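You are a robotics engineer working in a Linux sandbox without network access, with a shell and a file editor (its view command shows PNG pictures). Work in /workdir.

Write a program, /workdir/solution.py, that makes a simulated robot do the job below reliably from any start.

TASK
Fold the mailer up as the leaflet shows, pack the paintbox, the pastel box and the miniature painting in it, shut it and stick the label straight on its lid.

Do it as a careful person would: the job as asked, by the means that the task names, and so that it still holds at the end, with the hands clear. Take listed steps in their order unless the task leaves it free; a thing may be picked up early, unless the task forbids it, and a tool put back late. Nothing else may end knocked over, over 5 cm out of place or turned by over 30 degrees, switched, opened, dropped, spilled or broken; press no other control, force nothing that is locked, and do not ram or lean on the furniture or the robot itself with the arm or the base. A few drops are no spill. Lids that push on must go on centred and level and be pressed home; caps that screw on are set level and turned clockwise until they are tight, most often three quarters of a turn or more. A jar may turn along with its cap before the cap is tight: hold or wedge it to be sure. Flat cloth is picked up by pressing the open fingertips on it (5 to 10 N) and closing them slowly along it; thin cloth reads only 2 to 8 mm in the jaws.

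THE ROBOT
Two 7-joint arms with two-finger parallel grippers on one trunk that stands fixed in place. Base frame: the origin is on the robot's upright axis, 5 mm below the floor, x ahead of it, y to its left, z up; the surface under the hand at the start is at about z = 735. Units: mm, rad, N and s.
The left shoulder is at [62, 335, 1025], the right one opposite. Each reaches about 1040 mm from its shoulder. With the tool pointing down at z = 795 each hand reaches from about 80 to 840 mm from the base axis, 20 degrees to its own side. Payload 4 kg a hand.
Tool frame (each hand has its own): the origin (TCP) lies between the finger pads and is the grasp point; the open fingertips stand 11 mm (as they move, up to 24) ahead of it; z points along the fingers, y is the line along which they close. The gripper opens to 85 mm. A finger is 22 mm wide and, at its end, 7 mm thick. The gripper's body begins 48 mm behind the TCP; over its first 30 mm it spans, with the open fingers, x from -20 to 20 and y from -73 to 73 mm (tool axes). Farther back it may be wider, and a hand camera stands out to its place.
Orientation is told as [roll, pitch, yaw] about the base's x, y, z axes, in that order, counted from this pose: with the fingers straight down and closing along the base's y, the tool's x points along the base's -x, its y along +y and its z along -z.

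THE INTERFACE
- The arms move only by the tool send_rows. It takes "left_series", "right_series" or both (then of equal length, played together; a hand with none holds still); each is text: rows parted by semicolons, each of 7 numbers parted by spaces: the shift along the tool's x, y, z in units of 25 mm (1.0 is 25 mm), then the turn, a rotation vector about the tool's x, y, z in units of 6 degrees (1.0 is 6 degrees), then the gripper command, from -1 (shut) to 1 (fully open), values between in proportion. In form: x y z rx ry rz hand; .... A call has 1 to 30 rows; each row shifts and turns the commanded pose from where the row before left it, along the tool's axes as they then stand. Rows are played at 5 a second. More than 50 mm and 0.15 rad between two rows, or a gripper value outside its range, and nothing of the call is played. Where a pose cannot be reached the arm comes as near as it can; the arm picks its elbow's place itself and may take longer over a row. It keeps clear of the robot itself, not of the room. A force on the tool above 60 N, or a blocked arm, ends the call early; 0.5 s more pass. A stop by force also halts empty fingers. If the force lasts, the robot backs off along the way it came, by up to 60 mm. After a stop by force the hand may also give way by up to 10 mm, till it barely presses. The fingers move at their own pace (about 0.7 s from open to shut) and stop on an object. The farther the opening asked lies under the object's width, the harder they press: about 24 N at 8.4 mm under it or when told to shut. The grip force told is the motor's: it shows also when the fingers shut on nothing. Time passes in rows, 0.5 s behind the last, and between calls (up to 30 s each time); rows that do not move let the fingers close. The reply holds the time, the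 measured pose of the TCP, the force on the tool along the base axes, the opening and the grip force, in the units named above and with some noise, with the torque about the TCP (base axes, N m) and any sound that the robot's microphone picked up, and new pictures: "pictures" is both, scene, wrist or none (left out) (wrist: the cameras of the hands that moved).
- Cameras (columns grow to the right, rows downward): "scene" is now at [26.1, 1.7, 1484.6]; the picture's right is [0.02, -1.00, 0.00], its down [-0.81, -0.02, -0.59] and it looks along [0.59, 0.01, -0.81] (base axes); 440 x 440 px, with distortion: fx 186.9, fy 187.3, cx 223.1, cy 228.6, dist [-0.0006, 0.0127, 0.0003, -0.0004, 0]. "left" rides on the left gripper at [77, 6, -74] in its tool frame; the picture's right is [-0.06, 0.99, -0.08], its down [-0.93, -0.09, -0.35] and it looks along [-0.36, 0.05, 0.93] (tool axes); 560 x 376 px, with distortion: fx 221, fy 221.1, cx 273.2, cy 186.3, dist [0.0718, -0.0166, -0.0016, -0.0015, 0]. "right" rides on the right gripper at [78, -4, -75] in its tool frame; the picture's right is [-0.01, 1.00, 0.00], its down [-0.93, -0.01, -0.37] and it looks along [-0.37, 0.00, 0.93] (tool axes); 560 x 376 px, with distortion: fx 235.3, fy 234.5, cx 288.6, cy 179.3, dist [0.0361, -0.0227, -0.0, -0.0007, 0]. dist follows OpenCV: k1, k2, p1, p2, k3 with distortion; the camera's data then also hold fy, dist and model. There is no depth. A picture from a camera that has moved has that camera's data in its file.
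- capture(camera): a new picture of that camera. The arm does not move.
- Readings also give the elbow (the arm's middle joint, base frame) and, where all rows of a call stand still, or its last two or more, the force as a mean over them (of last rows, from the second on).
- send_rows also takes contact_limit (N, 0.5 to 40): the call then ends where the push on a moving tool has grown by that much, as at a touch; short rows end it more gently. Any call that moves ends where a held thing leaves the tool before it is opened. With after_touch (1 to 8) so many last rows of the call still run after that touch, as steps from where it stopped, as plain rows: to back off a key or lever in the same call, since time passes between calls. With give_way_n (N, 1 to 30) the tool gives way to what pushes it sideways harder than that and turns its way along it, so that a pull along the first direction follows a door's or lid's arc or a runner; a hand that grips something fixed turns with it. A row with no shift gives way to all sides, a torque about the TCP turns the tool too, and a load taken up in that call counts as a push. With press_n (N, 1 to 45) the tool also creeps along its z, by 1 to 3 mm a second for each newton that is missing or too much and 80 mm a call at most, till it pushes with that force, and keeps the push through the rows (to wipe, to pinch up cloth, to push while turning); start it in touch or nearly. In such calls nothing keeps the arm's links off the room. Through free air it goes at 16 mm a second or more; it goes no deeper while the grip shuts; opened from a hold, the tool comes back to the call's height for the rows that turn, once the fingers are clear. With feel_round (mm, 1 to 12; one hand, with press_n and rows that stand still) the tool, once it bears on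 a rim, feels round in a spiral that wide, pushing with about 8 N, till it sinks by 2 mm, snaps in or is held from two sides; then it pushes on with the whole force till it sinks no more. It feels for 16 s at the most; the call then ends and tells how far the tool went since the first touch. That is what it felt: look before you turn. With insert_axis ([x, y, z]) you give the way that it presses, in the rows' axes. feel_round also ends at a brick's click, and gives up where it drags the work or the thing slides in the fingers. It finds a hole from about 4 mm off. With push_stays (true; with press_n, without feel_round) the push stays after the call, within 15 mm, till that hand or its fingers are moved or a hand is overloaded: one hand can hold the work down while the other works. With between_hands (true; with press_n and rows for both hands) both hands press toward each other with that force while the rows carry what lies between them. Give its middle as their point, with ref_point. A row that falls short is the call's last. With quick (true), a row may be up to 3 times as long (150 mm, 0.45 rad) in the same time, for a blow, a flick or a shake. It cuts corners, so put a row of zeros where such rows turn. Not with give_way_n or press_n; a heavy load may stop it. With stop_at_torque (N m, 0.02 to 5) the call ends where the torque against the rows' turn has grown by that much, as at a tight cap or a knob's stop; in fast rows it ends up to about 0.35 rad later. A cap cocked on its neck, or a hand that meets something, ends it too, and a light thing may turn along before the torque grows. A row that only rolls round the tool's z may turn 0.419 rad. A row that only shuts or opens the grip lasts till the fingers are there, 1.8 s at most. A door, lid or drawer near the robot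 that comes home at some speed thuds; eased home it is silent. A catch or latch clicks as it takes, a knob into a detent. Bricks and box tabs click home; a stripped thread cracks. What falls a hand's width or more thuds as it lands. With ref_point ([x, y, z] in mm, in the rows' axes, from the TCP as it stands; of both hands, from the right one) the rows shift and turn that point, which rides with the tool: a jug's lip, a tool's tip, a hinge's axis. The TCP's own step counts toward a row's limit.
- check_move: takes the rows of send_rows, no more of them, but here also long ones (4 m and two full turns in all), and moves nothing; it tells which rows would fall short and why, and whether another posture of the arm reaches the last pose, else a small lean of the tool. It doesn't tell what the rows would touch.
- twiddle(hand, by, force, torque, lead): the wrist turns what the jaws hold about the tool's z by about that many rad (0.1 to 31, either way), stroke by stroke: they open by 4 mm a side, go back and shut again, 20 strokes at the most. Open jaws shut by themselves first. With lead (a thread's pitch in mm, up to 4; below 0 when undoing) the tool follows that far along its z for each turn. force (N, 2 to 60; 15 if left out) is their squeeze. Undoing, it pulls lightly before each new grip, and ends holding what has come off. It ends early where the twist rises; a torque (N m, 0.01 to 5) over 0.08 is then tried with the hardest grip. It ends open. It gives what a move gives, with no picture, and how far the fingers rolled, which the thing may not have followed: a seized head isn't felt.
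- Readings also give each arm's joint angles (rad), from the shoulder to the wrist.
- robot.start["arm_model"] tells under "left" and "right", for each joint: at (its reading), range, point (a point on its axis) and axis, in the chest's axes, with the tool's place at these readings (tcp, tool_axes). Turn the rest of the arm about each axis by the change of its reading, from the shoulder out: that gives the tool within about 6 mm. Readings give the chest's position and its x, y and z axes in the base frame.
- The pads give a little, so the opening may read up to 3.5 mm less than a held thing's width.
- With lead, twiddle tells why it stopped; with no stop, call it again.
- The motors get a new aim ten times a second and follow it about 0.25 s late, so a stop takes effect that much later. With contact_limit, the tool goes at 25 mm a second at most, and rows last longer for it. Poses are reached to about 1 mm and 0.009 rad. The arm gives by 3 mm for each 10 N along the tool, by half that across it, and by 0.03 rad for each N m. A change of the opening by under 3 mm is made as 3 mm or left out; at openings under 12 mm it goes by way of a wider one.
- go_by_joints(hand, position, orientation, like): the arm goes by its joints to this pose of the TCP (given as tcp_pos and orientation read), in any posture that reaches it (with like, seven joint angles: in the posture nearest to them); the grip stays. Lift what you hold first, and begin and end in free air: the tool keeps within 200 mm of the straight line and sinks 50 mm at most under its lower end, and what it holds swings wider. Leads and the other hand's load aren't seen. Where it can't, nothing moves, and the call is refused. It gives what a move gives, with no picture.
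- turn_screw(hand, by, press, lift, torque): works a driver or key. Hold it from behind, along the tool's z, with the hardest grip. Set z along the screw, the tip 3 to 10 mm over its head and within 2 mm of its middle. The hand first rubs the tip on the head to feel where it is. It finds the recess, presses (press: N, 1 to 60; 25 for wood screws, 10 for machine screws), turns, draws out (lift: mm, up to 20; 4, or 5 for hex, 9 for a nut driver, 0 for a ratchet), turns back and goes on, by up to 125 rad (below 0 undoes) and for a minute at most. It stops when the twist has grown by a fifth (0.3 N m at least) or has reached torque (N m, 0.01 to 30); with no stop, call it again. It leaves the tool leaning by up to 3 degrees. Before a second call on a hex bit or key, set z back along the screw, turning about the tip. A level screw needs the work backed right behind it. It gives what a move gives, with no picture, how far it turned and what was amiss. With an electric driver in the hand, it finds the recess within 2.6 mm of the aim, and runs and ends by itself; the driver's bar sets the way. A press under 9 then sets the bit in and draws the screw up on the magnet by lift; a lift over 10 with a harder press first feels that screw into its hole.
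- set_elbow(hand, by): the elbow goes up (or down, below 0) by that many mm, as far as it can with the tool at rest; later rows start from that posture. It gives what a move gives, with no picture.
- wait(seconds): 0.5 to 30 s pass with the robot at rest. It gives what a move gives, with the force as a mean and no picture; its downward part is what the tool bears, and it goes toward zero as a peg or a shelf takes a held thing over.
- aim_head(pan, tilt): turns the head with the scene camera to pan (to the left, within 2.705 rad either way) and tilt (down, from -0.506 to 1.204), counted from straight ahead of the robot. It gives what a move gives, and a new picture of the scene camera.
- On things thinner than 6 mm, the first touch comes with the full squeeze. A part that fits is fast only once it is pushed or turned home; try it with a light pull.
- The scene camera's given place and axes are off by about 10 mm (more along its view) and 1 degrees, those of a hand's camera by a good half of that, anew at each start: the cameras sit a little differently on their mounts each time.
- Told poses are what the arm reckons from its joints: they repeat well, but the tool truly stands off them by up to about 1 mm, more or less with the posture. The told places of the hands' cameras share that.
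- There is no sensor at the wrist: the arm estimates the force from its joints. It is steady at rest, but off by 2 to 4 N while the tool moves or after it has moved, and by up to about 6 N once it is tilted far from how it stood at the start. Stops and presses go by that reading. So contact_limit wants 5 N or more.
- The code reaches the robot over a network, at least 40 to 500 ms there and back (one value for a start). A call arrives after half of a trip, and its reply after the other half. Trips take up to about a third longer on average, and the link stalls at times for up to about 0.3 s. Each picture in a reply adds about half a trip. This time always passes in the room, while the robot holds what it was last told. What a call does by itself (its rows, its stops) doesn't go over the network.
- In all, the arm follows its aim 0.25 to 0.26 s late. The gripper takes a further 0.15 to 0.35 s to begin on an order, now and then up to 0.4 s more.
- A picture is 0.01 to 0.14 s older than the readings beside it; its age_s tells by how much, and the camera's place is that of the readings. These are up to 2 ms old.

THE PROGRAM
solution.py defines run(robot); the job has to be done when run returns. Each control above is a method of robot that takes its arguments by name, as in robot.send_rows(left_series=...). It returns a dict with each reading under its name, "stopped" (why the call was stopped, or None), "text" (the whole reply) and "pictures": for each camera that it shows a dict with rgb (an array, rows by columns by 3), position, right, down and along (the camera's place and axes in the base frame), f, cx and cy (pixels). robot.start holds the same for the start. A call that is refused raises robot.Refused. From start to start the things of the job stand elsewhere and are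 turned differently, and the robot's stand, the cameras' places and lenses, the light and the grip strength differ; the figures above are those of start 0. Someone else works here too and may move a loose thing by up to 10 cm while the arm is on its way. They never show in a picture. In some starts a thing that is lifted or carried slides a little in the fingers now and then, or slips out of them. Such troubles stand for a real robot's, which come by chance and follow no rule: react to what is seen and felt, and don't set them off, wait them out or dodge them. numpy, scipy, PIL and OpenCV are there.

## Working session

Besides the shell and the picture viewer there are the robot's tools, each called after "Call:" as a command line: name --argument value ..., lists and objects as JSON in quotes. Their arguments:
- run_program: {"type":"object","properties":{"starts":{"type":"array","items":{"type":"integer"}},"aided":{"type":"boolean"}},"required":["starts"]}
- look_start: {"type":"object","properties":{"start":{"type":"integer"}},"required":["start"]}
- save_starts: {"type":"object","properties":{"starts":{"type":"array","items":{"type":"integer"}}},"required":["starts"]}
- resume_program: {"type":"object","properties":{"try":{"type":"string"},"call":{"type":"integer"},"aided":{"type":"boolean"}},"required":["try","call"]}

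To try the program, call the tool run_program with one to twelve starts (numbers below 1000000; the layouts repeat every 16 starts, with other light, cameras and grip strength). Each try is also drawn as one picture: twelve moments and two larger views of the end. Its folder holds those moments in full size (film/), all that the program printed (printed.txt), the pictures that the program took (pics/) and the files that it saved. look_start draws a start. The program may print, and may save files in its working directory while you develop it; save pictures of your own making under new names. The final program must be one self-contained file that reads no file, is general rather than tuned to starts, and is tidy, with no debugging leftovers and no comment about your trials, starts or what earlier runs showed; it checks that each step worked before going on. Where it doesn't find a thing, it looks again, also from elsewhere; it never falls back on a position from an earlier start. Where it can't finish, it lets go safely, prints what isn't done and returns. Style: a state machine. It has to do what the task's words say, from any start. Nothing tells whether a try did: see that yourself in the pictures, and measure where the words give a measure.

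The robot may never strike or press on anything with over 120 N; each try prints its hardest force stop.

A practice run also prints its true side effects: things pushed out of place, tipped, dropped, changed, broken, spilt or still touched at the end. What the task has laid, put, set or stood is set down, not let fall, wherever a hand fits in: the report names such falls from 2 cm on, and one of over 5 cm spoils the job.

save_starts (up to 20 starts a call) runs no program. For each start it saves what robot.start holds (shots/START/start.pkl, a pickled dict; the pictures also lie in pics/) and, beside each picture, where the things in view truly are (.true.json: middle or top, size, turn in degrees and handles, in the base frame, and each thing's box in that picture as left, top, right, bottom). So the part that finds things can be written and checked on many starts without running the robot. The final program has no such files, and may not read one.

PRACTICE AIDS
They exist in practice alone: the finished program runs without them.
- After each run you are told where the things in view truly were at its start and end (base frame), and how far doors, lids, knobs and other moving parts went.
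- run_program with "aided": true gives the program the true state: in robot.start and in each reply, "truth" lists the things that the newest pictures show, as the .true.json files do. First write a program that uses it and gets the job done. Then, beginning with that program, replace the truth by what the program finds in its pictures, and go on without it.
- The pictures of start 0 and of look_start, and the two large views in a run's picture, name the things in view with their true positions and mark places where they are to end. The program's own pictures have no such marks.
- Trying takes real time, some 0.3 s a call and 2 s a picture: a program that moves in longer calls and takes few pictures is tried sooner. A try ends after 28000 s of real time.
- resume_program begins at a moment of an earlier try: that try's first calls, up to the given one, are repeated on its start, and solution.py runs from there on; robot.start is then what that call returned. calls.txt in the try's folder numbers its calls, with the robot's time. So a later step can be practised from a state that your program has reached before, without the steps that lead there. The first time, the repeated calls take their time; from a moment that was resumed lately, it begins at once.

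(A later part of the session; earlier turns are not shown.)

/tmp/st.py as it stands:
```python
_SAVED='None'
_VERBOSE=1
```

```bash
cd /workdir; tail -n +420 dev/src/j_job.py; cat dev/src/g_moves.py; cat dev/src/h_plan.py
```

```text
        side = self.places[WALLS].side
        self.pin(-side, flap_pin(-side), 45)
        folding = sweep(partial(front_creasing, side), max(30, self.mailer.angle(FRONT) - 12), 136)
        self.approach(side, [folding[0].moved(0, -15, 60), *folding])
        self.follow(side, [folding[0].moved(0, -15, 0)])
        self.follow(side, folding, stride=12, settle=1)
        self.hands[side].bear(self.mailer.frame.pose(front_creasing(side, 149)), 30)
        self.follow(side, sweep(partial(front_creasing, side), 140, 70, 12), stride=20)
        self.mailer = self.mailer.bent({FRONT: 86})
        self.inspect(side, WALL_CREASES, [{FRONT: 65}])
        require(self.mailer.angle(FRONT) > 80, "the front wall springs back too far")


def run(robot):
    Job(robot).run()
# ---------------------------------------------------------------- hand poses, in the mailer's frame

def ramp(value, *knots):
    """Interpolate between (value, result) knots."""
    return np.interp(value, *zip(*knots))


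def sweep(pose_at, start, end, step=7):
    return [pose_at(angle) for angle in np.linspace(start, end, int(abs(end - start) / step) + 2)]


def inward_tool(side, lean, tilt=0):
    """Fingers that close along y, with the hand leaning out to a side and tilted to the front."""
    return turn(X, tilt) @ turn(Y, side * lean) @ tool_axes(-Z, -side * X)


def sideways_tool(side, lean, yaw=0):
    """Fingers that close along x, with the hand leaning out to a side and swung round to the front."""
    return turn(Z, -side * yaw) @ turn(Y, side * lean) @ tool_axes(-Z, -Y)


def straddling_tool(side, lean, tilt):
    return turn(Y, side * lean) @ turn(X, tilt) @ tool_axes(-Z, -Y)


def finger_points(opening, fingers=(-1, 1)):
    """Points on the edges of the fingers, in tool axes from the middle of their tips."""
    return np.array([(x, finger * (opening / 2 + back * (6 if height < 5 else 13)), -height)
                     for x, finger, back, height in product((-11, 11), fingers, (0, 1), range(40))])


def behind(angles, name, point, R, opening=0, gap=0):
    """The pose with the fingertips behind a point of a panel, and the fingers against the panel's outer face."""
    frame, outline = folded(angles)[name], PANELS[name].outline
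    points = vec(*point, 0) + finger_points(opening) @ R.T @ frame.R
    lead = points[(abs(points[:, :2]) < abs(outline).max(0)).all(1), 2].max()
    return tip_at(frame.point(vec(*point, -CARD / 2 - lead - gap)), R, opening)


def pin_pose(point, R):
    return tip_at((*point, 0), R, 0).resting(CARD)


def rocking_pin(side, rock):
    return pin_pose((side * 50, 49), turn(X, -rock) @ turn(Y, side * 30) @ tool_axes(-Z, Y))


def middle_pin(side):
    return pin_pose((side * 0.5, -11), inward_tool(side, 30, 10))


def flap_pin(side):
    return pin_pose((side * 164, 0), turn(Y, side * 40) @ tool_axes(-Z, Y))


def base_pin(side):
    return pin_pose((side * 30, -10), sideways_tool(side, 30))


def dragging(point, partner, shoulder):
    """In the base frame: a fingertip on the card, leaning away from its partner and so that the wrist is in easy reach."""
    apart, to_shoulder = unit(point - partner), (shoulder - point) * (1, 1, 0)
    lean = 0.25 * apart + ramp(length(to_shoulder), (300, -0.4), (560, 0), (800, 0.45)) * unit(to_shoulder)
    return tip_at(point, tool_axes(-Z - lean, -unit(to_shoulder)), 0).resting(point[2] + CARD)


class Walk(NamedTuple):
    """Works the fingertips under a flat edge: one pushes on it and rolls it up, then the other slips below."""
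    hover: Pose
    on_card: Pose
    at_edge: Pose
    inward: np.ndarray
    path: list


def edge_walk(edge, inward, along, span, inset, opening=14, roll=30, yaw=14, push=3.5):
    """The walk at a point of an edge that is a span away from its crease; the card is felt for at an inset."""
    upright, spread = tool_axes(-Z, inward), opening / 2 + 2.7
    first = vec(11, spread * np.sign(upright[:, 1] @ along), -2)
    second = first * (1, -1, 1) - Z * 2 * spread * sind(roll) / cosd(roll)

    def step(finger, yawed, rolled, pitched, height=0.8, depth=push):
        R = turn(np.cross(inward, Z), pitched) @ turn(np.cross(along, inward), yawed) @ turn(np.cross(along, Z), rolled) @ upright
        pose = tip_at(edge - (finger is second) * along * 2 * spread / cosd(roll), R, opening, finger)
        rise = height - pose.lowest
        return pose.moved(Z * rise + inward * (depth + max(rise - 2, 0) ** 2 / 2 / span))

    at_edge = step(first, yaw, -1, -2, 0, 0)
    path = [step(first, yaw, -1, -2, -0.2, depth) for depth in (-3, push)]
    path += [step(first, yaw, roll * share, 0) for share in (1 / 3, 2 / 3, 1)] + [step(first, 0, roll, 0)]
    path += [step(second, -yaw, rolled, pitched) for rolled, pitched in ((roll, 0), (roll / 2, 2), (0, 6))]
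    path += [step(second, 0, 0, 18), step(second, 0, 0, 32), step(second, 0, 0, 45, depth=push + 2)]
    on_card = at_edge.moved(inward * inset + Z * CARD)
    return Walk(on_card.raised(50), on_card, at_edge, inward, path)


def front_walk(side):
    return edge_walk(vec(side * 25, -127.1, 0), Y, side * X, 110, 30, opening=44, roll=16, yaw=9, push=4)


def tuck_walk(side):
    return edge_walk(vec(side * 82.4, 275, 0), -side * X, Y, 300, 20)


def flap_walk(side):
    return edge_walk(vec(side * 243, 8, 0), -side * X, Y, 145, 20)


def front_raising(angle):
    radius, up_the_finger = (69.6, 14) if angle <= 45 else (55.6, 0)
    point = folded({FRONT: angle})[FRONT].point(vec(0, -57.5 - radius, -CARD / 2))
    return tip_at(point, turn(X, 45) @ tool_axes(-Z, Y), 44, vec(11, 0, -up_the_finger))


def front_creasing(side, angle):
    radius = ramp(angle, (30, 66), (60, 58), (110, 52), (150, 62))
    return behind({FRONT: angle}, FRONT, (side * 26, -57.5 - radius), inward_tool(side, 0, ramp(angle, (30, 28), (90, 20), (150, 12))))


def back_tool(side, angle):
    lean = inward_tool(side, ramp(angle, (90, 45), (130, 25)))
    return turn(X, ramp(angle, (100, 0), (130, -10))) @ turn(Z, side * ramp(angle, (25, 0), (70, 12))) @ lean


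def back_raising(side, angle):
    x = side * ramp(angle, (8, 80), (20, 74), (70, 66), (130, 55))
    return behind({BACK: angle}, TUCK, (x, 261.5), back_tool(side, angle), ramp(angle, (8, 14), (25, 0)))


def back_creasing(side, angle):
    return behind({BACK: angle}, BACK, (0, 119.5), back_tool(side, angle))


def ear_folding(side, wall, wall_angle, angle, gap=0):
    if wall == BACK:
        lean, yaw = ramp(angle, (10, 45), (50, 52), (100, 50), (150, 40)), ramp(angle, (50, 0), (150, 36))
        R = turn(X, ramp(angle, (10, -22), (60, 0))) @ sideways_tool(side, lean, yaw)
    else:
        lean, yaw = ramp(angle, (0, 0), (80, 25)), ramp(angle, (0, -20), (80, 0))
        R = turn(X, ramp(angle, (10, 10), (70, 0))) @ sideways_tool(side, lean, yaw)
    point = side * ramp(angle, (30, 140), (80, 133), (110, 133), (150, 139)), 69.5 * PANELS[wall].outward[1]
    pose = behind({wall: wall_angle, (EAR, side, wall): angle}, (EAR, side, wall), point, R, gap=gap)
    return pose.raised(6.5 - pose.tip[2] - (finger_points(0) @ R[2]).min())


def flap_raising(side, angle):
    R = turn(Y, side * 45) @ tool_axes(-Z, turn(Z, side * ramp(angle, (45, 0), (85, 90))) @ (-side * X))
    point = side * ramp(angle, (8, 240), (25, 232), (60, 228), (90, 215)), ramp(angle, (20, 0), (80, -10))
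    return behind({(OUTER, side): angle}, (INNER, side), point, R, ramp(angle, (8, 14), (25, 0)))


def flap_rolling(side, angle):
    """One finger backs the outer wall while the other rolls the inner wall over by an angle."""
    lean, share = min(45, 90 - angle / 2), min(angle / 140, 1)
    R = straddling_tool(side, lean, 26 * share)
    upper = -side * np.sign(R[0, 1])
    frame = folded({(OUTER, side): 90, (TOP, side): min(angle, 70), (INNER, side): max(angle - 70, 0)})[INNER, side]
    lead = (finger_points(0, [upper]) @ R.T @ frame.R)[:, 2].max()
    point = frame.point(vec(side * 211, 30 * share - 10, -CARD / 2 - lead))
    opening = max((100 - side * point[0]) / cosd(lean), ramp(angle, (0, 30), (60, 60)) * (angle < 90))
    return tip_at(point, R, opening, Y * upper * opening / 2)


def wall_straddling(side, y, height, opening, tilt=26):
    """A finger on each face of a side wall, the outer one touching."""
    return tip_at((side * (100 - opening / 2), y, height), straddling_tool(side, 0, tilt), opening)


def wing_folding(side, angles, angle, gap=0):
    R = turn(X, ramp(angle, (0, -5), (50, 0), (100, 15), (160, 25))) @ sideways_tool(side, ramp(angle, (40, 62), (160, 45)))
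    point = side * ramp(angle, (20, 137), (70, 129), (120, 129), (160, 139)), 190
    return behind({**angles, (WING, side): angle}, (WING, side), point, R, gap=gap)


def tuck_gripping(side, angles, angle):
    grip = tip_at((side * 60, 281, 0), tool_axes(vec(-side * sind(75), -cosd(75), 0), Y), CARD)
    return folded({**angles, TUCK: angle})[TUCK].pose(grip).opened(0)


def lid_clasping(side, angles, gap=0):
    """One finger behind the lid and the other on the tuck flap, which keeps the flap folded."""
    frames = folded(angles)
    R = inward_tool(side, 0, angles[LID] + ramp(angles[LID], (0, -20), (20, -35)))
    rear = np.sign(R[1, 1])
    on_flap, on_lid = frames[TUCK].point(vec(side * 40, 284, -CARD / 2)), frames[LID].point(vec(0, 239, -CARD / 2))
    opening = (on_lid - on_flap) @ frames[LID].R[:, 2] / (rear * R[:, 1] @ frames[LID].R[:, 2]) + gap
    return tip_at(on_flap, R, opening, -Y * rear * opening / 2)


def lid_pushing(side, angles, tilt, opening):
    """The rear finger on the lid and the other ahead of the box."""
    R = inward_tool(side, 0, tilt)
    return tip_at(folded(angles)[LID].point(vec(side * 40, 194, -CARD / 2)), R, opening, Y * np.sign(R[1, 1]) * opening / 2)


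def label_pinching(side, skew):
    """In the label's frame: a level grip on its front corner on a side, skewed out from the front."""
    along = vec(-side * sind(skew), cosd(skew), 0)
    return tip_at((side * 29, -38, 0), tool_axes(along, np.cross(side * Z, along)), 0)


# ---------------------------------------------------------------- where on the table to work

def locked(side):
    return {(OUTER, side): 90, (TOP, side): 90, (INNER, side): 90, (EAR, side, FRONT): 90, (EAR, side, BACK): 90}


UPRIGHT = {FRONT: 89, BACK: 89}
TRAY = {**UPRIGHT, **locked(RIGHT), **locked(LEFT)}
TURNING_POINT = vec(0, 44, 0)
LABEL_PLACE = vec(22, 2, 72)


def label_laying(side, skew):
    pinch = label_pinching(side, skew)
    return pinch.swung(pinch.tip, turn(X, -15)).moved(LABEL_PLACE).moved(0, 4, 36)


def wall_work(side):
    """The hands and paths by which the hand on a side creases the front and back walls."""
    back = tuck_walk(side).path[::3] + sweep(partial(back_raising, side), 10, 130, 30) + [back_creasing(side, 149)]
    front = [front_walk(side).hover] + front_walk(side).path[::3] + [front_raising(28), front_raising(66)]
    pins = [rocking_pin(-side, 6), rocking_pin(-side, -9)], [middle_pin(-side)], [flap_pin(-side)]
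    return [(side, back), (side, front), (side, sweep(partial(front_creasing, side), 30, 149, 60))] + [(-side, pin) for pin in pins]


def side_work(side):
    rolling = flap_walk(side).path[2::3] + sweep(partial(flap_raising, side), 8, 90, 20)
    rolling += sweep(partial(flap_rolling, side), 0, 166, 45) + [wall_straddling(side, 20, 14, 10)]
    ears = [(side, sweep(partial(ear_folding, side, wall, 85), -10, 156, 40)) for wall in (BACK, FRONT)]
    return [(side, rolling), *ears, (-side, [base_pin(LEFT) if side == RIGHT else wall_straddling(RIGHT, 20, 14, 10)])]


def lid_work(side):
    shutting = [lid_clasping(side, {**TRAY, LID: lid, TUCK: tuck}) for lid, tuck in ((0, 52), (0, 110), (20, 110), (63, 110))]
    work = [(side, shutting), (side, sweep(partial(tuck_gripping, side, TRAY), 0, 90, 45)), (RIGHT, [label_laying(RIGHT, 60)])]
    for hand in SIDES:
        holding = wall_straddling(hand, -22, 42, 10, 32)
        work += [(hand, [holding.backed(70), holding]), (hand, sweep(partial(wing_folding, hand, TRAY), 0, 162, 55))]
    return work


class Stage(NamedTuple):
    """A part of the folding that is done at one place: its work, the sides that may lead it, the folds made before it,
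    and the points that need the table under them."""
    work: Callable
    sides: tuple
    folds: dict
    supported: list


WALLS, RIGHT_SIDE, LEFT_SIDE, CLOSING = range(4)
STAGES = [Stage(wall_work, SIDES, {}, list(product((-80, 80), (-100, 280), [0])) + [(-170, 0, 0), (170, 0, 0)]),
          Stage(side_work, (RIGHT,), UPRIGHT, list(product((-100, 230), (-60, 60), [0]))),
          Stage(side_work, (LEFT,), {**UPRIGHT, **locked(RIGHT)}, list(product((-230, 100), (-60, 60), [0]))),
          Stage(lid_work, SIDES, TRAY, list(product((-100, 100), (-80, 80), [0])))]


class Place(NamedTuple):
    """How well a place suits a stage, the mailer's frame there, and the side whose hand leads."""
    merit: float
    frame: Frame
    side: int


def low_balls(work, height):
    """The parts of the hands that pass below a height during some work."""
    centres, radii = swept_balls([pose for _, path in work for pose in path])
    is_low = centres[..., 2] - radii < height
    return centres[is_low], np.broadcast_to(radii, is_low.shape)[is_low]


def choose_place(stage, near, hands, table, obstacles):
    """The place at which both arms can best do a stage, with a liking for one near a point."""
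    candidates, card = [], card_points(stage.folds)
    for side in stage.sides:
        work = stage.work(side)
        centres, radii = low_balls(work, FEEDER_HEIGHT + 40)
        for x, y, yaw in product(range(430, 611, 20), range(-360, 361, 30), range(-130, -49, 8)):
            frame = level_frame(x, y, table.frame.o[2], yaw)
            gaps = [table.inside(frame.point(stage.supported)), clearance(frame.point(card), 0, obstacles),
                    clearance(frame.point(centres), radii, obstacles)]
            cost = length(frame.o - near) / 2000 + abs(x - 510) / 1500 + abs(y) / 3000 + abs(yaw + 90) / 300
            candidates.append((min(1, np.concatenate(gaps).min() / 35), cost, frame, side, work))
    best = Place(-0.3, None, 0)
    for room, cost, frame, side, work in sorted(candidates, key=lambda entry: entry[1] - entry[0])[:700]:
        for _ in work:
            if room - cost > best.merit:
                room = min(room, hands[work[0][0]].best_ease(frame.path(work[0][1])))
            if room - cost > best.merit:
                work.append(work.pop(0))
        if room - cost > best.merit:
            best = Place(room - cost, frame, side)
    if best.frame is None:
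        raise Trouble("the table has no room to fold the mailer within reach")
    return best


def sliding_way(start, goal, stage, table, obstacles):
    """Close-set frames on which the mailer slides to where it has room to turn, turns, and slides on to a goal."""
    ends, swing = [frame.point(TURNING_POINT) for frame in (start, goal)], wrapped(goal.yaw - start.yaw)
    card = card_points(stage.folds) + Z * 20

    def way_through(via, stride):
        stops = [np.append(point, start.yaw + angle) for point, angle in ((ends[0], 0), (via, 0), (via, swing), (ends[1], swing))]
        states = [state for a, b in pairwise(stops) for state in np.linspace(a, b, int(length((b - a) * (1, 1, 0, 4)) / stride) + 2)]
        return [level_frame(*state[:3] - turn(Z, state[3]) @ TURNING_POINT, state[3]) for state in states]

    def cost(via):
        gaps = clearance(np.array([frame.point(card) for frame in way_through(via, 40)]), 0, obstacles).min(1)
        lack = max(0, min(30, gaps[0], gaps[-1]) - gaps.min()) + max(0, 160 - table.inside(via))
        return length(via - ends).sum() + 20 * lack + 2 * np.maximum(0, 30 - gaps).sum()

    return way_through(min((ends[0] + (x, y, 0) for x, y in product(range(-150, 151, 25), repeat=2)), key=cost), 14)


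def needed_floor(start, places, table, obstacles):
    """Points on the table over which the mailer will slide or the hands will pass low."""
    points = []
    for stage, place in zip(STAGES, places):
        card = card_points(stage.folds) * (1, 1, 0)
        points += [frame.point(card) for frame in sliding_way(start, place.frame, stage, table, obstacles)]
        points.append(place.frame.point(low_balls(stage.work(place.side), ITEM_HEIGHT + 25)[0] * (1, 1, 0)))
        start = place.frame
    return np.vstack(points)


def free_spot(item, floor, table, obstacles, shoulder):
    """The nearest place for an item that is off the needed floor, clear of other things and within easy reach."""
    spots = item.frame.o + np.array(list(product(range(-400, 401, 20), range(-500, 501, 20), [0])))
    size = length(item.half)
    lack = np.maximum.reduce([size + 45 - KDTree(floor).query(spots)[0], size + 15 - table.inside(spots),
                              55 - clearance(spots, size, obstacles), abs(length((spots - shoulder)[:, :2]) - 470) - 180])
    spot = spots[(length(spots - item.frame.o) + 20 * np.maximum(lack, 0)).argmin()]
    return item._replace(frame=Frame(spot, item.frame.R))
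```

```bash
cd /workdir; cat dev/src/d_mailer.py; cat dev/src/z_dev.py; cat dev/ed.py dev/mk.sh dev/g.sh
```

```text
# ---------------------------------------------------------------- the mailer's shape

CARD = 3.0
BASE, FRONT, BACK, LID, TUCK = "base", "front wall", "back wall", "lid", "tuck flap"
EAR, WING, OUTER, TOP, INNER = "ear", "wing", "outer wall", "wall top", "inner wall"


class Panel(NamedTuple):
    """A stiff part of the flat blank: what it hangs on, a point of that crease, the way it runs out, its outline."""
    parent: object
    crease: tuple
    outward: tuple
    outline: np.ndarray


def cut_panels():
    def mirrored(half):
        return np.array(half + [(-x, y) for x, y in half[::-1]], float)

    def flipped(outline, side, end=1):
        return (np.array(outline, float) * (side, end))[::side * end]

    panels = {BASE: Panel(None, (0, 0), (0, 1), mirrored([(98, -57.5), (98, 57.5)])),
              FRONT: Panel(BASE, (0, -57.5), (0, -1), mirrored([(95, -127.1), (95, -57.5)])),
              BACK: Panel(BASE, (0, 57.5), (0, 1), mirrored([(95, 57.5), (95, 127.7)])),
              LID: Panel(BACK, (0, 127.7), (0, 1), mirrored([(87, 127.7), (87, 239)])),
              TUCK: Panel(LID, (0, 239), (0, 1), mirrored([(82.4, 239), (82.4, 282), (80.7, 289.5), (76.3, 296.3),
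                                                           (69.4, 301.2), (60.6, 303)]))}
    for side in SIDES:
        for wall, end in ((FRONT, -1), (BACK, 1)):
            ear = flipped([(95, 60.5), (144, 60.5), (148.5, 65), (148.5, 109.7), (123, 123.7), (95, 125.2)], side, end)
            panels[EAR, side, wall] = Panel(wall, (side * 95, 0), (side, 0), ear)
        wing = flipped([(87, 130), (97, 131.5), (106, 135), (117, 141.7), (130.7, 154.5), (139.1, 164.5), (148, 177.8),
                        (148, 211.6), (87, 233.2)], side)
        panels[WING, side] = Panel(LID, (side * 87, 0), (side, 0), wing)
        parent = BASE
        for part, (x0, y0, x1, y1) in ((OUTER, (98, 59, 168, 59)), (TOP, (168, 55, 175, 55)), (INNER, (175, 55, 243, 52))):
            strip = flipped([(x0, -y0), (x1, -y1), (x1, y1), (x0, y0)], side)
            panels[part, side] = Panel(parent, (side * x0, 0), (side, 0), strip)
            parent = part, side
    return panels


PANELS = cut_panels()


def folded(angles):
    """For each panel, the frame that takes its middle plane from the flat blank to where these folds put it."""
    frames = {}
    for name, panel in PANELS.items():
        R, crease = turn(vec(panel.outward[1], -panel.outward[0], 0), angles.get(name, 0)), vec(*panel.crease, 0)
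        parent = frames.get(panel.parent, Frame(Z * CARD / 2, np.eye(3)))
        frames[name] = parent.times(Frame(crease - R @ crease, R))
    return frames


def outline_sides(outline):
    """Start, end and outward normal of each side of an anticlockwise outline."""
    ends = np.roll(outline, -1, 0)
    return list(zip(outline, ends, unit(ends - outline)[:, ::-1] * (1, -1)))


def outline_marks(outline, spacing=5):
    """Points along an outline, each with its outward normal."""
    return [(a + (b - a) * u, normal) for a, b, normal in outline_sides(outline)
            for u in np.linspace(0, 1, 2 * int(length(b - a) / spacing) + 1)[1::2]]


class Rim:
    """Marks along the outlines of all panels, for comparing the mailer's shape with pictures."""

    def __init__(self):
        self.bounds = np.zeros((len(PANELS), 3, max(len(panel.outline) for panel in PANELS.values())))
        self.bounds[:, 2] = -1000
        marks = []
        for index, panel in enumerate(PANELS.values()):
            for k, (start, _, normal) in enumerate(outline_sides(panel.outline)):
                self.bounds[index, :, k] = *normal, -normal @ start
            marks += [(index, *point, 0, *normal, 0) for point, normal in outline_marks(panel.outline)]
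        for side, way, y in product(SIDES, (1, -1), (-37, -33, -28, -24, 24, 28, 33, 37)):
            marks.append((0, side * 91.8 - way * 2.1, y, 0, way, 0, 0))
        marks = np.array(marks)
        on_tab = (abs(marks[:, 1]) > 242.5) & (abs(abs(marks[:, 2]) - 30) < 14)
        on_notch = (abs(marks[:, 1]) < 13) & (marks[:, 2] < -127)
        marks = marks[~on_tab & ~on_notch]
        self.panels, self.points, self.normals = marks[:, 0].astype(int), marks[:, 1:4], marks[:, 4:]
        beside = np.broadcast_to(self.points + 0.3 * self.normals, (len(PANELS), *self.points.shape))
        self.is_cut = (self.outside(beside) > 0).all(0)

    def outside(self, points):
        """How far points, given for each panel in its own frame, lie outside its outline."""
        return (points[..., :2] @ self.bounds[:, :2] + self.bounds[:, 2:]).max(-1)


RIM = Rim()


def card_points(angles):
    """Points spread over the rims and middles of all panels."""
    return np.vstack([frame.point(np.array([point for point, _ in outline_marks(panel.outline, 30)]
                                           + [*panel.outline, panel.outline.mean(0)]) @ np.eye(3)[:2])
                      for frame, panel in zip(folded(angles).values(), PANELS.values())])


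class Mailer(NamedTuple):
    """Where the mailer lies and how far each crease is folded."""
    frame: Frame
    angles: dict
    is_white = True

    def angle(self, crease):
        return self.angles.get(crease, 0)

    def bent(self, changes):
        return self._replace(angles={**self.angles, **changes})

    def shifted(self, x, y, yaw, z=0):
        return self._replace(frame=self.frame.times(level_frame(x, y, z, yaw)))

    def panel_frames(self):
        return [self.frame.times(frame) for frame in folded(self.angles).values()]

    def blocks(self):
        return [Block(frame, (*panel.outline.min(0), -CARD / 2), (*panel.outline.max(0), CARD / 2))
                for frame, panel in zip(self.panel_frames(), PANELS.values())]

    def marks(self, eye):
        """Where the white faces that an eye sees come to their end, with the outline's normals and tangents."""
        origins, axes = (np.array(part)[RIM.panels] for part in zip(*self.panel_frames()))
        normals = np.einsum("nij,nj->ni", axes, RIM.normals)
        points = origins + np.einsum("nij,nj->ni", axes, RIM.points) + normals * ~RIM.is_cut[:, None]
        facing = np.sign(((eye - points) * axes[:, :, 2]).sum(1, keepdims=True))
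        return points + facing * axes[:, :, 2] * CARD / 2, normals, np.cross(axes[:, :, 2], normals)

    def depths(self, eye, points, border):
        """How far the rays from an eye through points go until they meet card."""
        origins, axes = (np.array(part) for part in zip(*self.panel_frames()))
        eyes, rays = (eye - origins)[:, None] @ axes, unit(points - eye) @ axes
        depth = -eyes[..., 2] / np.where(abs(rays[..., 2]) < 1e-6, 1e-6, rays[..., 2])
        hits = (RIM.outside(eyes + rays * depth[..., None]) < border) & (depth > 0)
        return np.where(hits, depth, np.inf).min(0)

    def telling(self, eye):
        """Which marks an eye sees as an edge: in sight, and with a dark cut or no more card beyond them."""
        points, normals, tangents = self.marks(eye)
        rays, faces = unit(points - eye), np.cross(normals, tangents)
        in_sight = (self.depths(eye, points, 3) > length(points - eye) - 4) & (abs((rays * faces).sum(1)) > 0.06)
        lean = (rays * normals).sum(1)
        beyond = points + 4 * unit(normals - rays * lean[:, None])
        return in_sight & (np.isinf(self.depths(eye, beyond, 1)) | RIM.is_cut & (lean < -0.5))




# DEV
import sys as _sys, time as _time, traceback as _tb
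array = np.array
_LOG = open('log.txt', 'w'); _DATA = open('data.txt', 'w'); _SHOTS = open('shots.txt', 'w')
np.set_printoptions(precision=1, suppress=True, linewidth=250); inf = np.inf
def _repr(x):
    with np.printoptions(precision=12, threshold=10**6, linewidth=10**6): return ' '.join(repr(x).split())
def log(*a): print(*a, file=_LOG, flush=True)
def _short(n): return ''.join(w[0] for w in n.split()[1:]).upper()
def _mine(k):
    if isinstance(k, str): return _short('m ' + k)
    return NAMES[k[1]][0].upper() + (k[2][0].upper() + 'E' if k[0] == EAR else 'LW' if k[0] == WING else _short('m ' + k[0]))
class _Spy:
    def __init__(s, robot):
        s.robot, s.Refused, s.start, s.n, s.job, s.t0, s.truth, s.t = robot, robot.Refused, dict(robot.start), 0, None, _time.time(), {}, 0
    def __getattr__(s, name):
        def call(**k):
            try: r = getattr(s.robot, name)(**k)
            except s.Refused as e: log('   refused', name, e); raise
            s.n += 1; s.t = r.get('t', s.t)
            extra = [l for l in r['text'].split('\n') if not l.startswith(('t:', 'left_', 'right_', 'chest', 'head', 'taken', 'stops so')) and 'joints allow' not in l]
            if extra: log('   #', s.n, extra)
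            if name == 'capture':
                s.truth = {t['name']: t for t in r.get('truth', [])}
                print(_repr(dict(n=s.n, camera=k['camera'], truth=s.truth, **s.snapshot())), file=_SHOTS, flush=True)
            elif _VERBOSE and s.job and getattr(s.job, 'mailer', None):
                j = s.job; j.rig.readings.update(r); f = j.mailer.frame; fr = _sys._getframe(); who = []
                while fr:
                    if isinstance(fr.f_locals.get('self'), Job): who.append('%s:%d' % (fr.f_code.co_name, fr.f_lineno))
                    fr = fr.f_back
                log('    .%d t%.0f %s %s' % (s.n, s.t, name[0], who[0]), *['%s%s F%s g%.1f s%.2f' % (h.name[0], f.local(h.pose.tip), (h.read('force') @ f.R).round().astype(int), h.pose.g, h.arm.slack(h.joints)) for h in j.hands.values() if h.name + '_series' in k or k.get('hand') == h.name])
            return r
        return call
    def snapshot(s):
        j = s.job
        return dict(job={k: v for k, v in j.__dict__.items() if k not in ('rig', 'hands')}, aims={k: (h.aim, h.load.tolist()) for k, h in j.hands.items()},
                    readings={k: v for k, v in j.rig.readings.items() if k.startswith(('left_', 'right_', 'chest', 'arm_model'))})
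    def compare(s, tag=''):
        m = s.job.mailer; T = s.truth; true = {_short(n): v['now'] for n, v in T.items() if 'now' in v}; mine = {_mine(k): v for k, v in m.angles.items()}
        t = ' '.join('%s=%.0f%s' % (k, mine.get(k, 0), '(%.0f)' % true[k] if k in true else '') for k in sorted({*true, *mine}) if abs(mine.get(k, 0)) > 1.5 or abs(true.get(k, 0)) > 1.5)
        e = 'err%s %.1f tilt%d' % (m.frame.local(vec(*T['mailer']['centre'])) - Z * 1.5, wrapped(T['mailer']['yaw'] - m.frame.yaw), T['mailer']['tilt']) if 'mailer' in T else ''
        log('  ', tag, '#%d' % s.n, m.frame.o, '%.1f' % m.frame.yaw, e, t)
def print(*a, **k):
    import builtins
    if 'file' in k: builtins.print(*a, **k)
    else: log('!!', ' '.join(map(str, a))[:200])
class _Stop(Exception): pass
_UNTIL = None; _TRUE = False; _FROM = None
def _main(job, saved):
    step, inspect = job.step, job.inspect; skip = [_FROM or saved and saved['state']]
    def step2(state):
        if skip[0] and state.name != skip[0]: return
        skip[0] = None
        print(_repr(dict(n=spy.n, state=state.name, **spy.snapshot())), file=_DATA, flush=True)
        log('==', state.name, '#%d t%.0f cpu%.0f' % (spy.n, spy.t, _time.process_time()))
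        if state.name == _UNTIL: raise _Stop
        step(state)
        if state.name == 'PLAN': log('  ', *['%.2f %s %.0f s%d' % (p.merit, p.frame.o, p.frame.yaw, p.side) for p in job.places])
    def inspect2(*a, **k):
        inspect(*a, **k); spy.compare('I a%.2f' % agreement(spy.views, job.mailer)); T = spy.truth
        if _TRUE and 'mailer' in T:
            true = {_short(n): v['now'] for n, v in T.items() if 'now' in v}
            job.mailer = Mailer(level_frame(*T['mailer']['centre'][:2], job.mailer.frame.o[2], T['mailer']['yaw']), {**job.mailer.angles, **{k: true[_mine(k)] for k in PANELS if _mine(k) in true}})
    mv = job.mailer_views
    def mv2(*a, **k): spy.views = mv(*a, **k); return spy.views
    Job.step, Job.inspect, Job.mailer_views = staticmethod(step2), staticmethod(inspect2), staticmethod(mv2)
    try: job.run()
    except _Stop: pass
def run(robot):
    global spy
    spy = _Spy(robot); saved = eval(_SAVED)
    if saved: spy.start = {**saved['readings'], **{k: v for k, v in spy.start.items() if k != 'arm_model'}}; spy.n = saved['n']
    job = spy.job = Job(spy)
    if saved:
        job.__dict__.update(saved['job'])
        for k, (aim, load) in saved['aims'].items(): job.hands[k].aim, job.hands[k].load = aim, np.array(load).reshape(-1, 4)
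    try: _main(job, saved)
    except Exception: log(_tb.format_exc())
    log('end #%d t%.0f real %.0f..%.0f cpu %.0f' % (spy.n, spy.t, spy.t0 % 1e5, _time.time() % 1e5, _time.process_time()))
import glob
def sub(p,*pairs):
    p=glob.glob('/workdir/dev/src/'+p+'*')[0]; s=open(p).read()
    for a,b in zip(pairs[::2],pairs[1::2]):
        assert s.count(a)==1,(p,a,s.count(a)); s=s.replace(a,b)
    open(p,'w').write(s)
def redef(p,name,new):
    """replace the def/class called name (any indent) by new text"""
    import ast
    p=glob.glob('/workdir/dev/src/'+p+'*')[0]; s=open(p).read(); L=s.split('\n')
    n=[x for x in ast.walk(ast.parse(s)) if isinstance(x,(ast.FunctionDef,ast.ClassDef)) and x.name==name]; assert len(n)==1,(name,len(n)); n=n[0]
    a=min([n.lineno]+[d.lineno for d in n.decorator_list])-1; b=n.end_lineno
    if not new:
        while b<len(L) and not L[b]: b+=1
    L[a:b]=new.strip('\n').split('\n') if new else []; open(p,'w').write('\n'.join(L))
#!/bin/bash
# mk.sh [try call] < extra code;  V=1 for a log of every call
cd /workdir
if [ -n "$1" ]; then echo "_SAVED=r'''$(grep -h "^{'n': $2," runs/$1_*/data.txt | head -1)'''" > /tmp/st.py; else echo "_SAVED='None'" > /tmp/st.py; fi
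echo "_VERBOSE=${V:-1}" >> /tmp/st.py
cat dev/src/[a-z]_*.py /tmp/st.py - > solution.py; python3 -c "import ast;ast.parse(open('solution.py').read())"
#!/bin/bash
# g.sh RUN FROM TO : verbose log lines
awk -v a=$2 -v b=$3 '/^    \./{n=substr($1,2)+0} n>=a&&n<=b' /workdir/runs/$1/log.txt | sed 's/  */ /g;s/\[ /[/g;s/\. \]/]/g;s/\. / /g' | cut -c1-${W:-170}
```

```bash
cd /workdir; cat dev/src/b_arm.py; cat dev/dry2.py
```

```text
# ---------------------------------------------------------------- arm model and route planning

HAND_BALLS = np.array([(0, 0, -72, 26), (0, 0, -102, 42), (-34, 0, -102, 27), (84, 0, -100, 26), (55, 0, -108, 16),
                       (52, 24, -155, 28), (52, -24, -155, 28), (0, 0, -150, 44), (0, 0, -200, 44), (0, 0, -255, 48),
                       (0, 0, -309, 58)], float)
FOREARM_SHARES, UPPER_ARM_SHARES = (0, 0.2, 0.4, 0.6, 0.8, 1), (0.18, 0.36, 0.54, 0.72)
LINK_RADII = vec(35, 48, 48, 48, 52, 62, 55, 55, 55, 58)
LEAST_ELBOW_BEND = 0.15
NO_LOAD = np.zeros((0, 4))


def hand_balls(opening):
    """Balls (x, y, z, radius in tool axes) that stand for the hand up to the wrist."""
    w, tip = opening / 2, tip_lead(opening)
    finger = np.array([(5, w + 4, tip - 6, 6), (-5, w + 4, tip - 6, 6), (0, w + 6, tip - 18, 11), (0, w + 7, tip - 34, 12),
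                       (0, w + 15, tip - 50, 16), (0, 32 + 0.66 * w, -42, 17), (0, 44 + 0.3 * w, -68, 22)])
    return np.vstack([finger, finger * (1, -1, 1, 1), HAND_BALLS])


def swept_balls(poses, load=NO_LOAD):
    balls = [np.vstack([hand_balls(pose.g), load]) for pose in poses]
    return np.array([pose.p + b[:, :3] @ pose.R.T for pose, b in zip(poses, balls)]), balls[0][:, 3]


class Surroundings(NamedTuple):
    """What an arm has to keep clear of: blocks, and the balls of the other arm."""
    blocks: list
    centres: np.ndarray = NO_LOAD[:, :3]
    radii: np.ndarray = NO_LOAD[:, 3]

    def gaps(self, centres, radii):
        squares = (centres ** 2).sum(-1)[..., None] + (self.centres ** 2).sum(-1) - 2 * centres @ self.centres.T
        to_arm = (np.sqrt(np.maximum(squares, 0)) - self.radii).min(-1, initial=np.inf) - radii
        return np.minimum(to_arm, clearance(centres, radii, self.blocks))


class Arm:
    """Kinematics of one arm, for many postures at once."""

    def __init__(self, model, chest, side):
        self.side = side
        self.rest = vec(*model["at"])
        self.low, self.high = np.array(model["range"]).T
        self.low[3] = LEAST_ELBOW_BEND
        self.points = chest.point(model["point"])
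        self.shoulder = self.points[1]
        self.axes = unit(np.array(model["axis"]) @ chest.R.T)
        self.crosses = np.array([np.cross(np.eye(3), axis) for axis in self.axes])
        self.tool = chest.times(Frame(vec(*model["tcp"]), Rotation.from_matrix(np.array(model["tool_axes"]).T).as_matrix()))
        self.random = np.random.default_rng(0)

    def forward(self, q):
        """TCP, tool axes, joint points and joint axes."""
        R, t = np.tile(np.eye(3), (len(q), 1, 1)), np.zeros((len(q), 3))
        points, axes = [], []
        for point, axis, cross, angle in zip(self.points, self.axes, self.crosses, (q - self.rest).T):
            points.append(t + R @ point)
            axes.append(R @ axis)
            R = R @ (np.eye(3) + np.sin(angle)[:, None, None] * cross + (1 - np.cos(angle))[:, None, None] * (cross @ cross))
            t = points[-1] - R @ point
        return t + R @ self.tool.o, R @ self.tool.R, np.stack(points, 1), np.stack(axes, 1)

    def solve(self, q, pose, rounds):
        """Least joint motion to a pose, as the robot's own control does it, and what is left of the way."""
        for _ in range(rounds):
            tcp, R, points, axes = self.forward(q)
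            error = np.hstack([pose.p - tcp, 300 * rotation_vector(pose.R @ R.swapaxes(1, 2))])
            jacobian = np.concatenate([np.cross(axes, tcp[:, None] - points), 300 * axes], 2)
            step = (jacobian @ np.linalg.solve(jacobian.swapaxes(1, 2) @ jacobian + 100 * np.eye(6), error[..., None]))[..., 0]
            q = q + step / np.maximum(1, 2 * abs(step).max(1, keepdims=True))
        return q, length(error)

    def postures(self, pose, near):
        """Different postures within the joint limits that reach a pose."""
        seeds = self.random.uniform(vec(-2, 0, -2.4, 0.6, -3, -1.8, -3), vec(2, 1.6, 2.4, 2.2, 3, 1.8, 3), (70, 7))
        q, error = self.solve(np.vstack([near, near + self.random.normal(0, 0.35, (14, 7)), seeds]), pose, 22)
        q = wrapped(q, 2 * np.pi)
        return q[(error < 0.5) & (self.slack(q) > 0.02)]

    def slack(self, q):
        return np.minimum(q - self.low, self.high - q).min(-1)

    def balls(self, q, tool_balls):
        tcp, R, points, _ = self.forward(q)
        shoulder, elbow, wrist = points[:, 1], points[:, 3], points[:, 5]
        links = [wrist + (elbow - wrist) * u for u in FOREARM_SHARES] + [elbow + (shoulder - elbow) * u for u in UPPER_ARM_SHARES]
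        tool = tcp[:, None] + tool_balls[:, :3] @ R.swapaxes(1, 2)
        return np.concatenate([np.stack(links, 1), tool], 1), np.append(LINK_RADII, tool_balls[:, 3])

    def ease(self, q, poses, around):
        """How freely the arm follows close-set poses from each posture: below 0 it cannot, 1 is ample."""
        track, worst = [q], np.ones(len(q))
        for pose in poses:
            q, error = self.solve(q, pose, 3)
            worst = np.minimum.reduce([worst, 2 - error, (0.75 - abs(q - track[-1]).max(1)) / 0.4, self.slack(q) / 0.3])
            track.append(q)
        track = np.array(track[::2] + track[-1:])
        gaps = around.gaps(*self.balls(track.reshape(-1, 7), NO_LOAD)).reshape(len(track), len(q), -1)
        return np.minimum(worst, (gaps.min((0, 2)) - 15) / 70)

    def options(self, poses, near, around):
        """Postures for the first of some close-set poses, each with its ease for all of them."""
        postures = self.postures(poses[0], near)
        return postures, self.ease(postures, poses, around) if len(postures) else np.zeros(0)

    def compliance(self, q):
        """How far the TCP gives way under a force."""
        (tcp,), (R,), (points,), (axes,) = self.forward(q[None])
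        levers = np.cross(axes, tcp - points)
        return levers.T @ np.diag([1 / 1.1e6] * 4 + [1 / 5.7e5] * 3) @ levers + R @ np.diag([0.17, 0.17, 0.3]) @ R.T


class Router:
    """Finds a way through joint space on which an arm touches nothing."""
    MARGIN = 30

    def __init__(self, arm, tool_balls, around, start, goal):
        self.arm, self.tool_balls, self.around = arm, tool_balls, around
        self.ends = np.array([start, goal])
        self.end_centres, radii = arm.balls(self.ends, tool_balls)
        self.end_gaps = around.gaps(self.end_centres, radii)

    def free(self, a, b):
        q = np.linspace(a, b, int(abs(b - a) @ vec(22, 22, 18, 18, 10, 10, 4)) + 2)
        centres, radii = self.arm.balls(q, self.tool_balls)
        near_ends = (self.end_gaps - 3 + 0.08 * length(centres[:, None] - self.end_centres)).min(1)
        return bool((self.around.gaps(centres, radii) >= np.minimum(near_ends, self.MARGIN)).all())

    def search(self):
        """The postures to pass through after the start, or None."""
        start, goal = self.ends
        if self.free(start, goal):
            return [goal]
        trees = [[[start]], [[goal]]]
        for attempt in range(260):
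            spread = 0.15 + attempt / 260
            via = start + (goal - start) * self.arm.random.uniform(-0.1, 1.1) + self.arm.random.normal(0, spread, 7)
            via[1] -= 0.25
            via = np.clip(via, self.arm.low + 0.1, self.arm.high - 0.1)
            ways = [min(tree, key=lambda way: length(way[-1] - via)) for tree in trees]
            joined = [self.free(way[-1], via) for way in ways]
            if all(joined):
                return self.shortened(ways[0] + [via] + ways[1][::-1])
            for tree, way, joins in zip(trees, ways, joined):
                if joins:
                    tree.append(way + [via])
        return None

    def shortened(self, way):
        if len(way) == 1:
            return []
        farthest = next((k for k in range(len(way) - 1, 1, -1) if self.free(way[0], way[k])), 1)
        return [way[farthest]] + self.shortened(way[farthest:])

    def legs(self, a, b):
        """Split a joint move into parts on which the tool goes nearly straight."""
        tcp = self.arm.forward(np.linspace(a, b, 9))[0]
        bulge = length(tcp - np.linspace(tcp[0], tcp[-1], 9)).max()
        sag = min(tcp[0, 2], tcp[-1, 2]) - tcp[:, 2].min()
        if bulge < 110 and sag < 25:
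            return [b]
        return self.legs(a, (a + b) / 2) + self.legs((a + b) / 2, b)


# offline dry run of the whole Job on layouts with stubbed perception: python3 dev/dry2.py UNTIL [layouts]
import os,sys; os.environ['OMP_NUM_THREADS']=os.environ['OPENBLAS_NUM_THREADS']='1'
sys.path.insert(0,'/workdir/dev')
exec(open('/workdir/dev/lib.py').read())
from fake2 import Fake
import traceback
L=pickle.load(open('/workdir/dev/layouts.pkl','rb'))
class F2(Fake):
    least={'left':0,'right':0}; calls=0; gbj=0; slack=9
    def reply(s,text='t:'):
        r=Fake.reply(s,text); s.calls+=1
        if text!='t:': print('   ',text,flush=True)
        for h in s.m: r[h+'_opening']=max(r[h+'_opening'],s.least[h])
        return r
    def go_by_joints(s,**k): s.gbj+=1; return Fake.go_by_joints(s,**k)
def feel(self,d,reach):
    self.synchronise(); self.move([self.aim.moved(d*{14:6,16:7,18:7,60:35}.get(reach,6))]); return self.aim
Hand.feel=feel; Hand.push=lambda self:vec(0,0,-50)
def where(): return '>'.join([f.name[:9]+':%d'%f.lineno for f in traceback.extract_stack() if 'j_job' in f.filename][1:][::2])
def one(n):
    m,t,T=L[n]; r=F2(n); r.least=dict(r.least); out=[]; z=m[0][2]
    class J(Job):
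        def survey(j):
            j.mailer=Mailer(Frame(*m),{}); j.table=Table(Frame(*t[0]),t[1],[Block(Frame(*a),b,c) for a,b,c in t[2]])
            if 'label' in T: j.label=Label(level_frame(*T['label']['centre'],T['label']['yaw']))
            else: f=T['label feeder']; j.label=Label(level_frame(*f['centre'][:2],z+75,f['yaw'])).shifted(0,-36,0)
            j.items={k:Item(level_frame(*T[k]['centre'][:2],z,T[k]['yaw']),np.array(T[k]['size'][:2])/2) for k in USUAL_HALF}
        def calibrate(j): pass
        def plan(j):
            f=f'/tmp/places{n}.txt'
            if not os.path.exists(f): Job.plan(j); np.set_printoptions(precision=12); open(f,'w').write(repr(j.places)); np.set_printoptions(precision=1)
            j.places=eval(open(f).read(),{**globals(),'array':np.array}); j.spot_items(0)
        def spot_items(j,names):
            for s in SIDES: j.stand_aside(s)
        def view(j,c): return None
        def inspect(j,side,creases=(),doubts=()): j.mailer_views(side)
        def glance(j,*a): pass
        def measure_item(j,name): j.look_down(j.items[name].frame.o,240); r.least[NAMES[j.nearer_side(j.items[name].frame.o)]]=50; return j.items[name]
        def set_down(j,side,*a): v=Job.set_down(j,side,*a); r.least[NAMES[side]]=0; return v
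        def drag(j,way,*a): Job.drag(j,way,*a); j.mailer=j.mailer._replace(frame=way[-1])
        def tow(j,way): Job.tow(j,way); j.mailer=j.mailer._replace(frame=way[-1])
    if os.path.exists('/workdir/dev/dry_more.py'): exec(open('/workdir/dev/dry_more.py').read(),{**globals(),'J':J,'r':r})
    j=J(r)
    def each():
        v=min(h.arm.slack(r.q[h.name]) for h in j.hands.values())
        if v<r.slack: r.slack=v; r.where=where()
        (c1,r1),(c2,r2)=[h.arm.balls(r.q[h.name][None],hand_balls(r.c[h.name][2])) for h in j.hands.values()]
        g=Surroundings([],c2[0],r2).gaps(c1,r1).min()
        if g<r.gap[0]: r.gap=(round(g),where())
        g=min(clearance(c,q,j.hands[1].body[:3]+j.fixtures()).min() for c,q in ((c1,r1),(c2,r2)))
        if g<r.gap2[0] and state.name!='PEEL': r.gap2=(round(g),where())
    r.each=each; r.gap=r.gap2=(999,)
    for state in State:
        if state.name==sys.argv[1]: break
        try: j.step(state)
        except Trouble as e: out.append('%s: %s @%s'%(state.name,e,[f.name+':%d'%f.lineno for f in traceback.extract_tb(e.__traceback__) if 'j_job' in f.filename][1:])); break
        except Exception: out.append(traceback.format_exc()[-500:]); break
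    return '%d t%.0f calls%d gbj%d slack%.2f %s gap%s %s %s'%(n,r.t,r.calls,r.gbj,r.slack,getattr(r,'where',''),r.gap,r.gap2,' '.join(out))
import multiprocessing as mp
with mp.Pool(2) as p:
    for l in p.imap(one,[int(a) for a in sys.argv[2:]] or range(16)): print(l.replace("'",''),flush=True)
```

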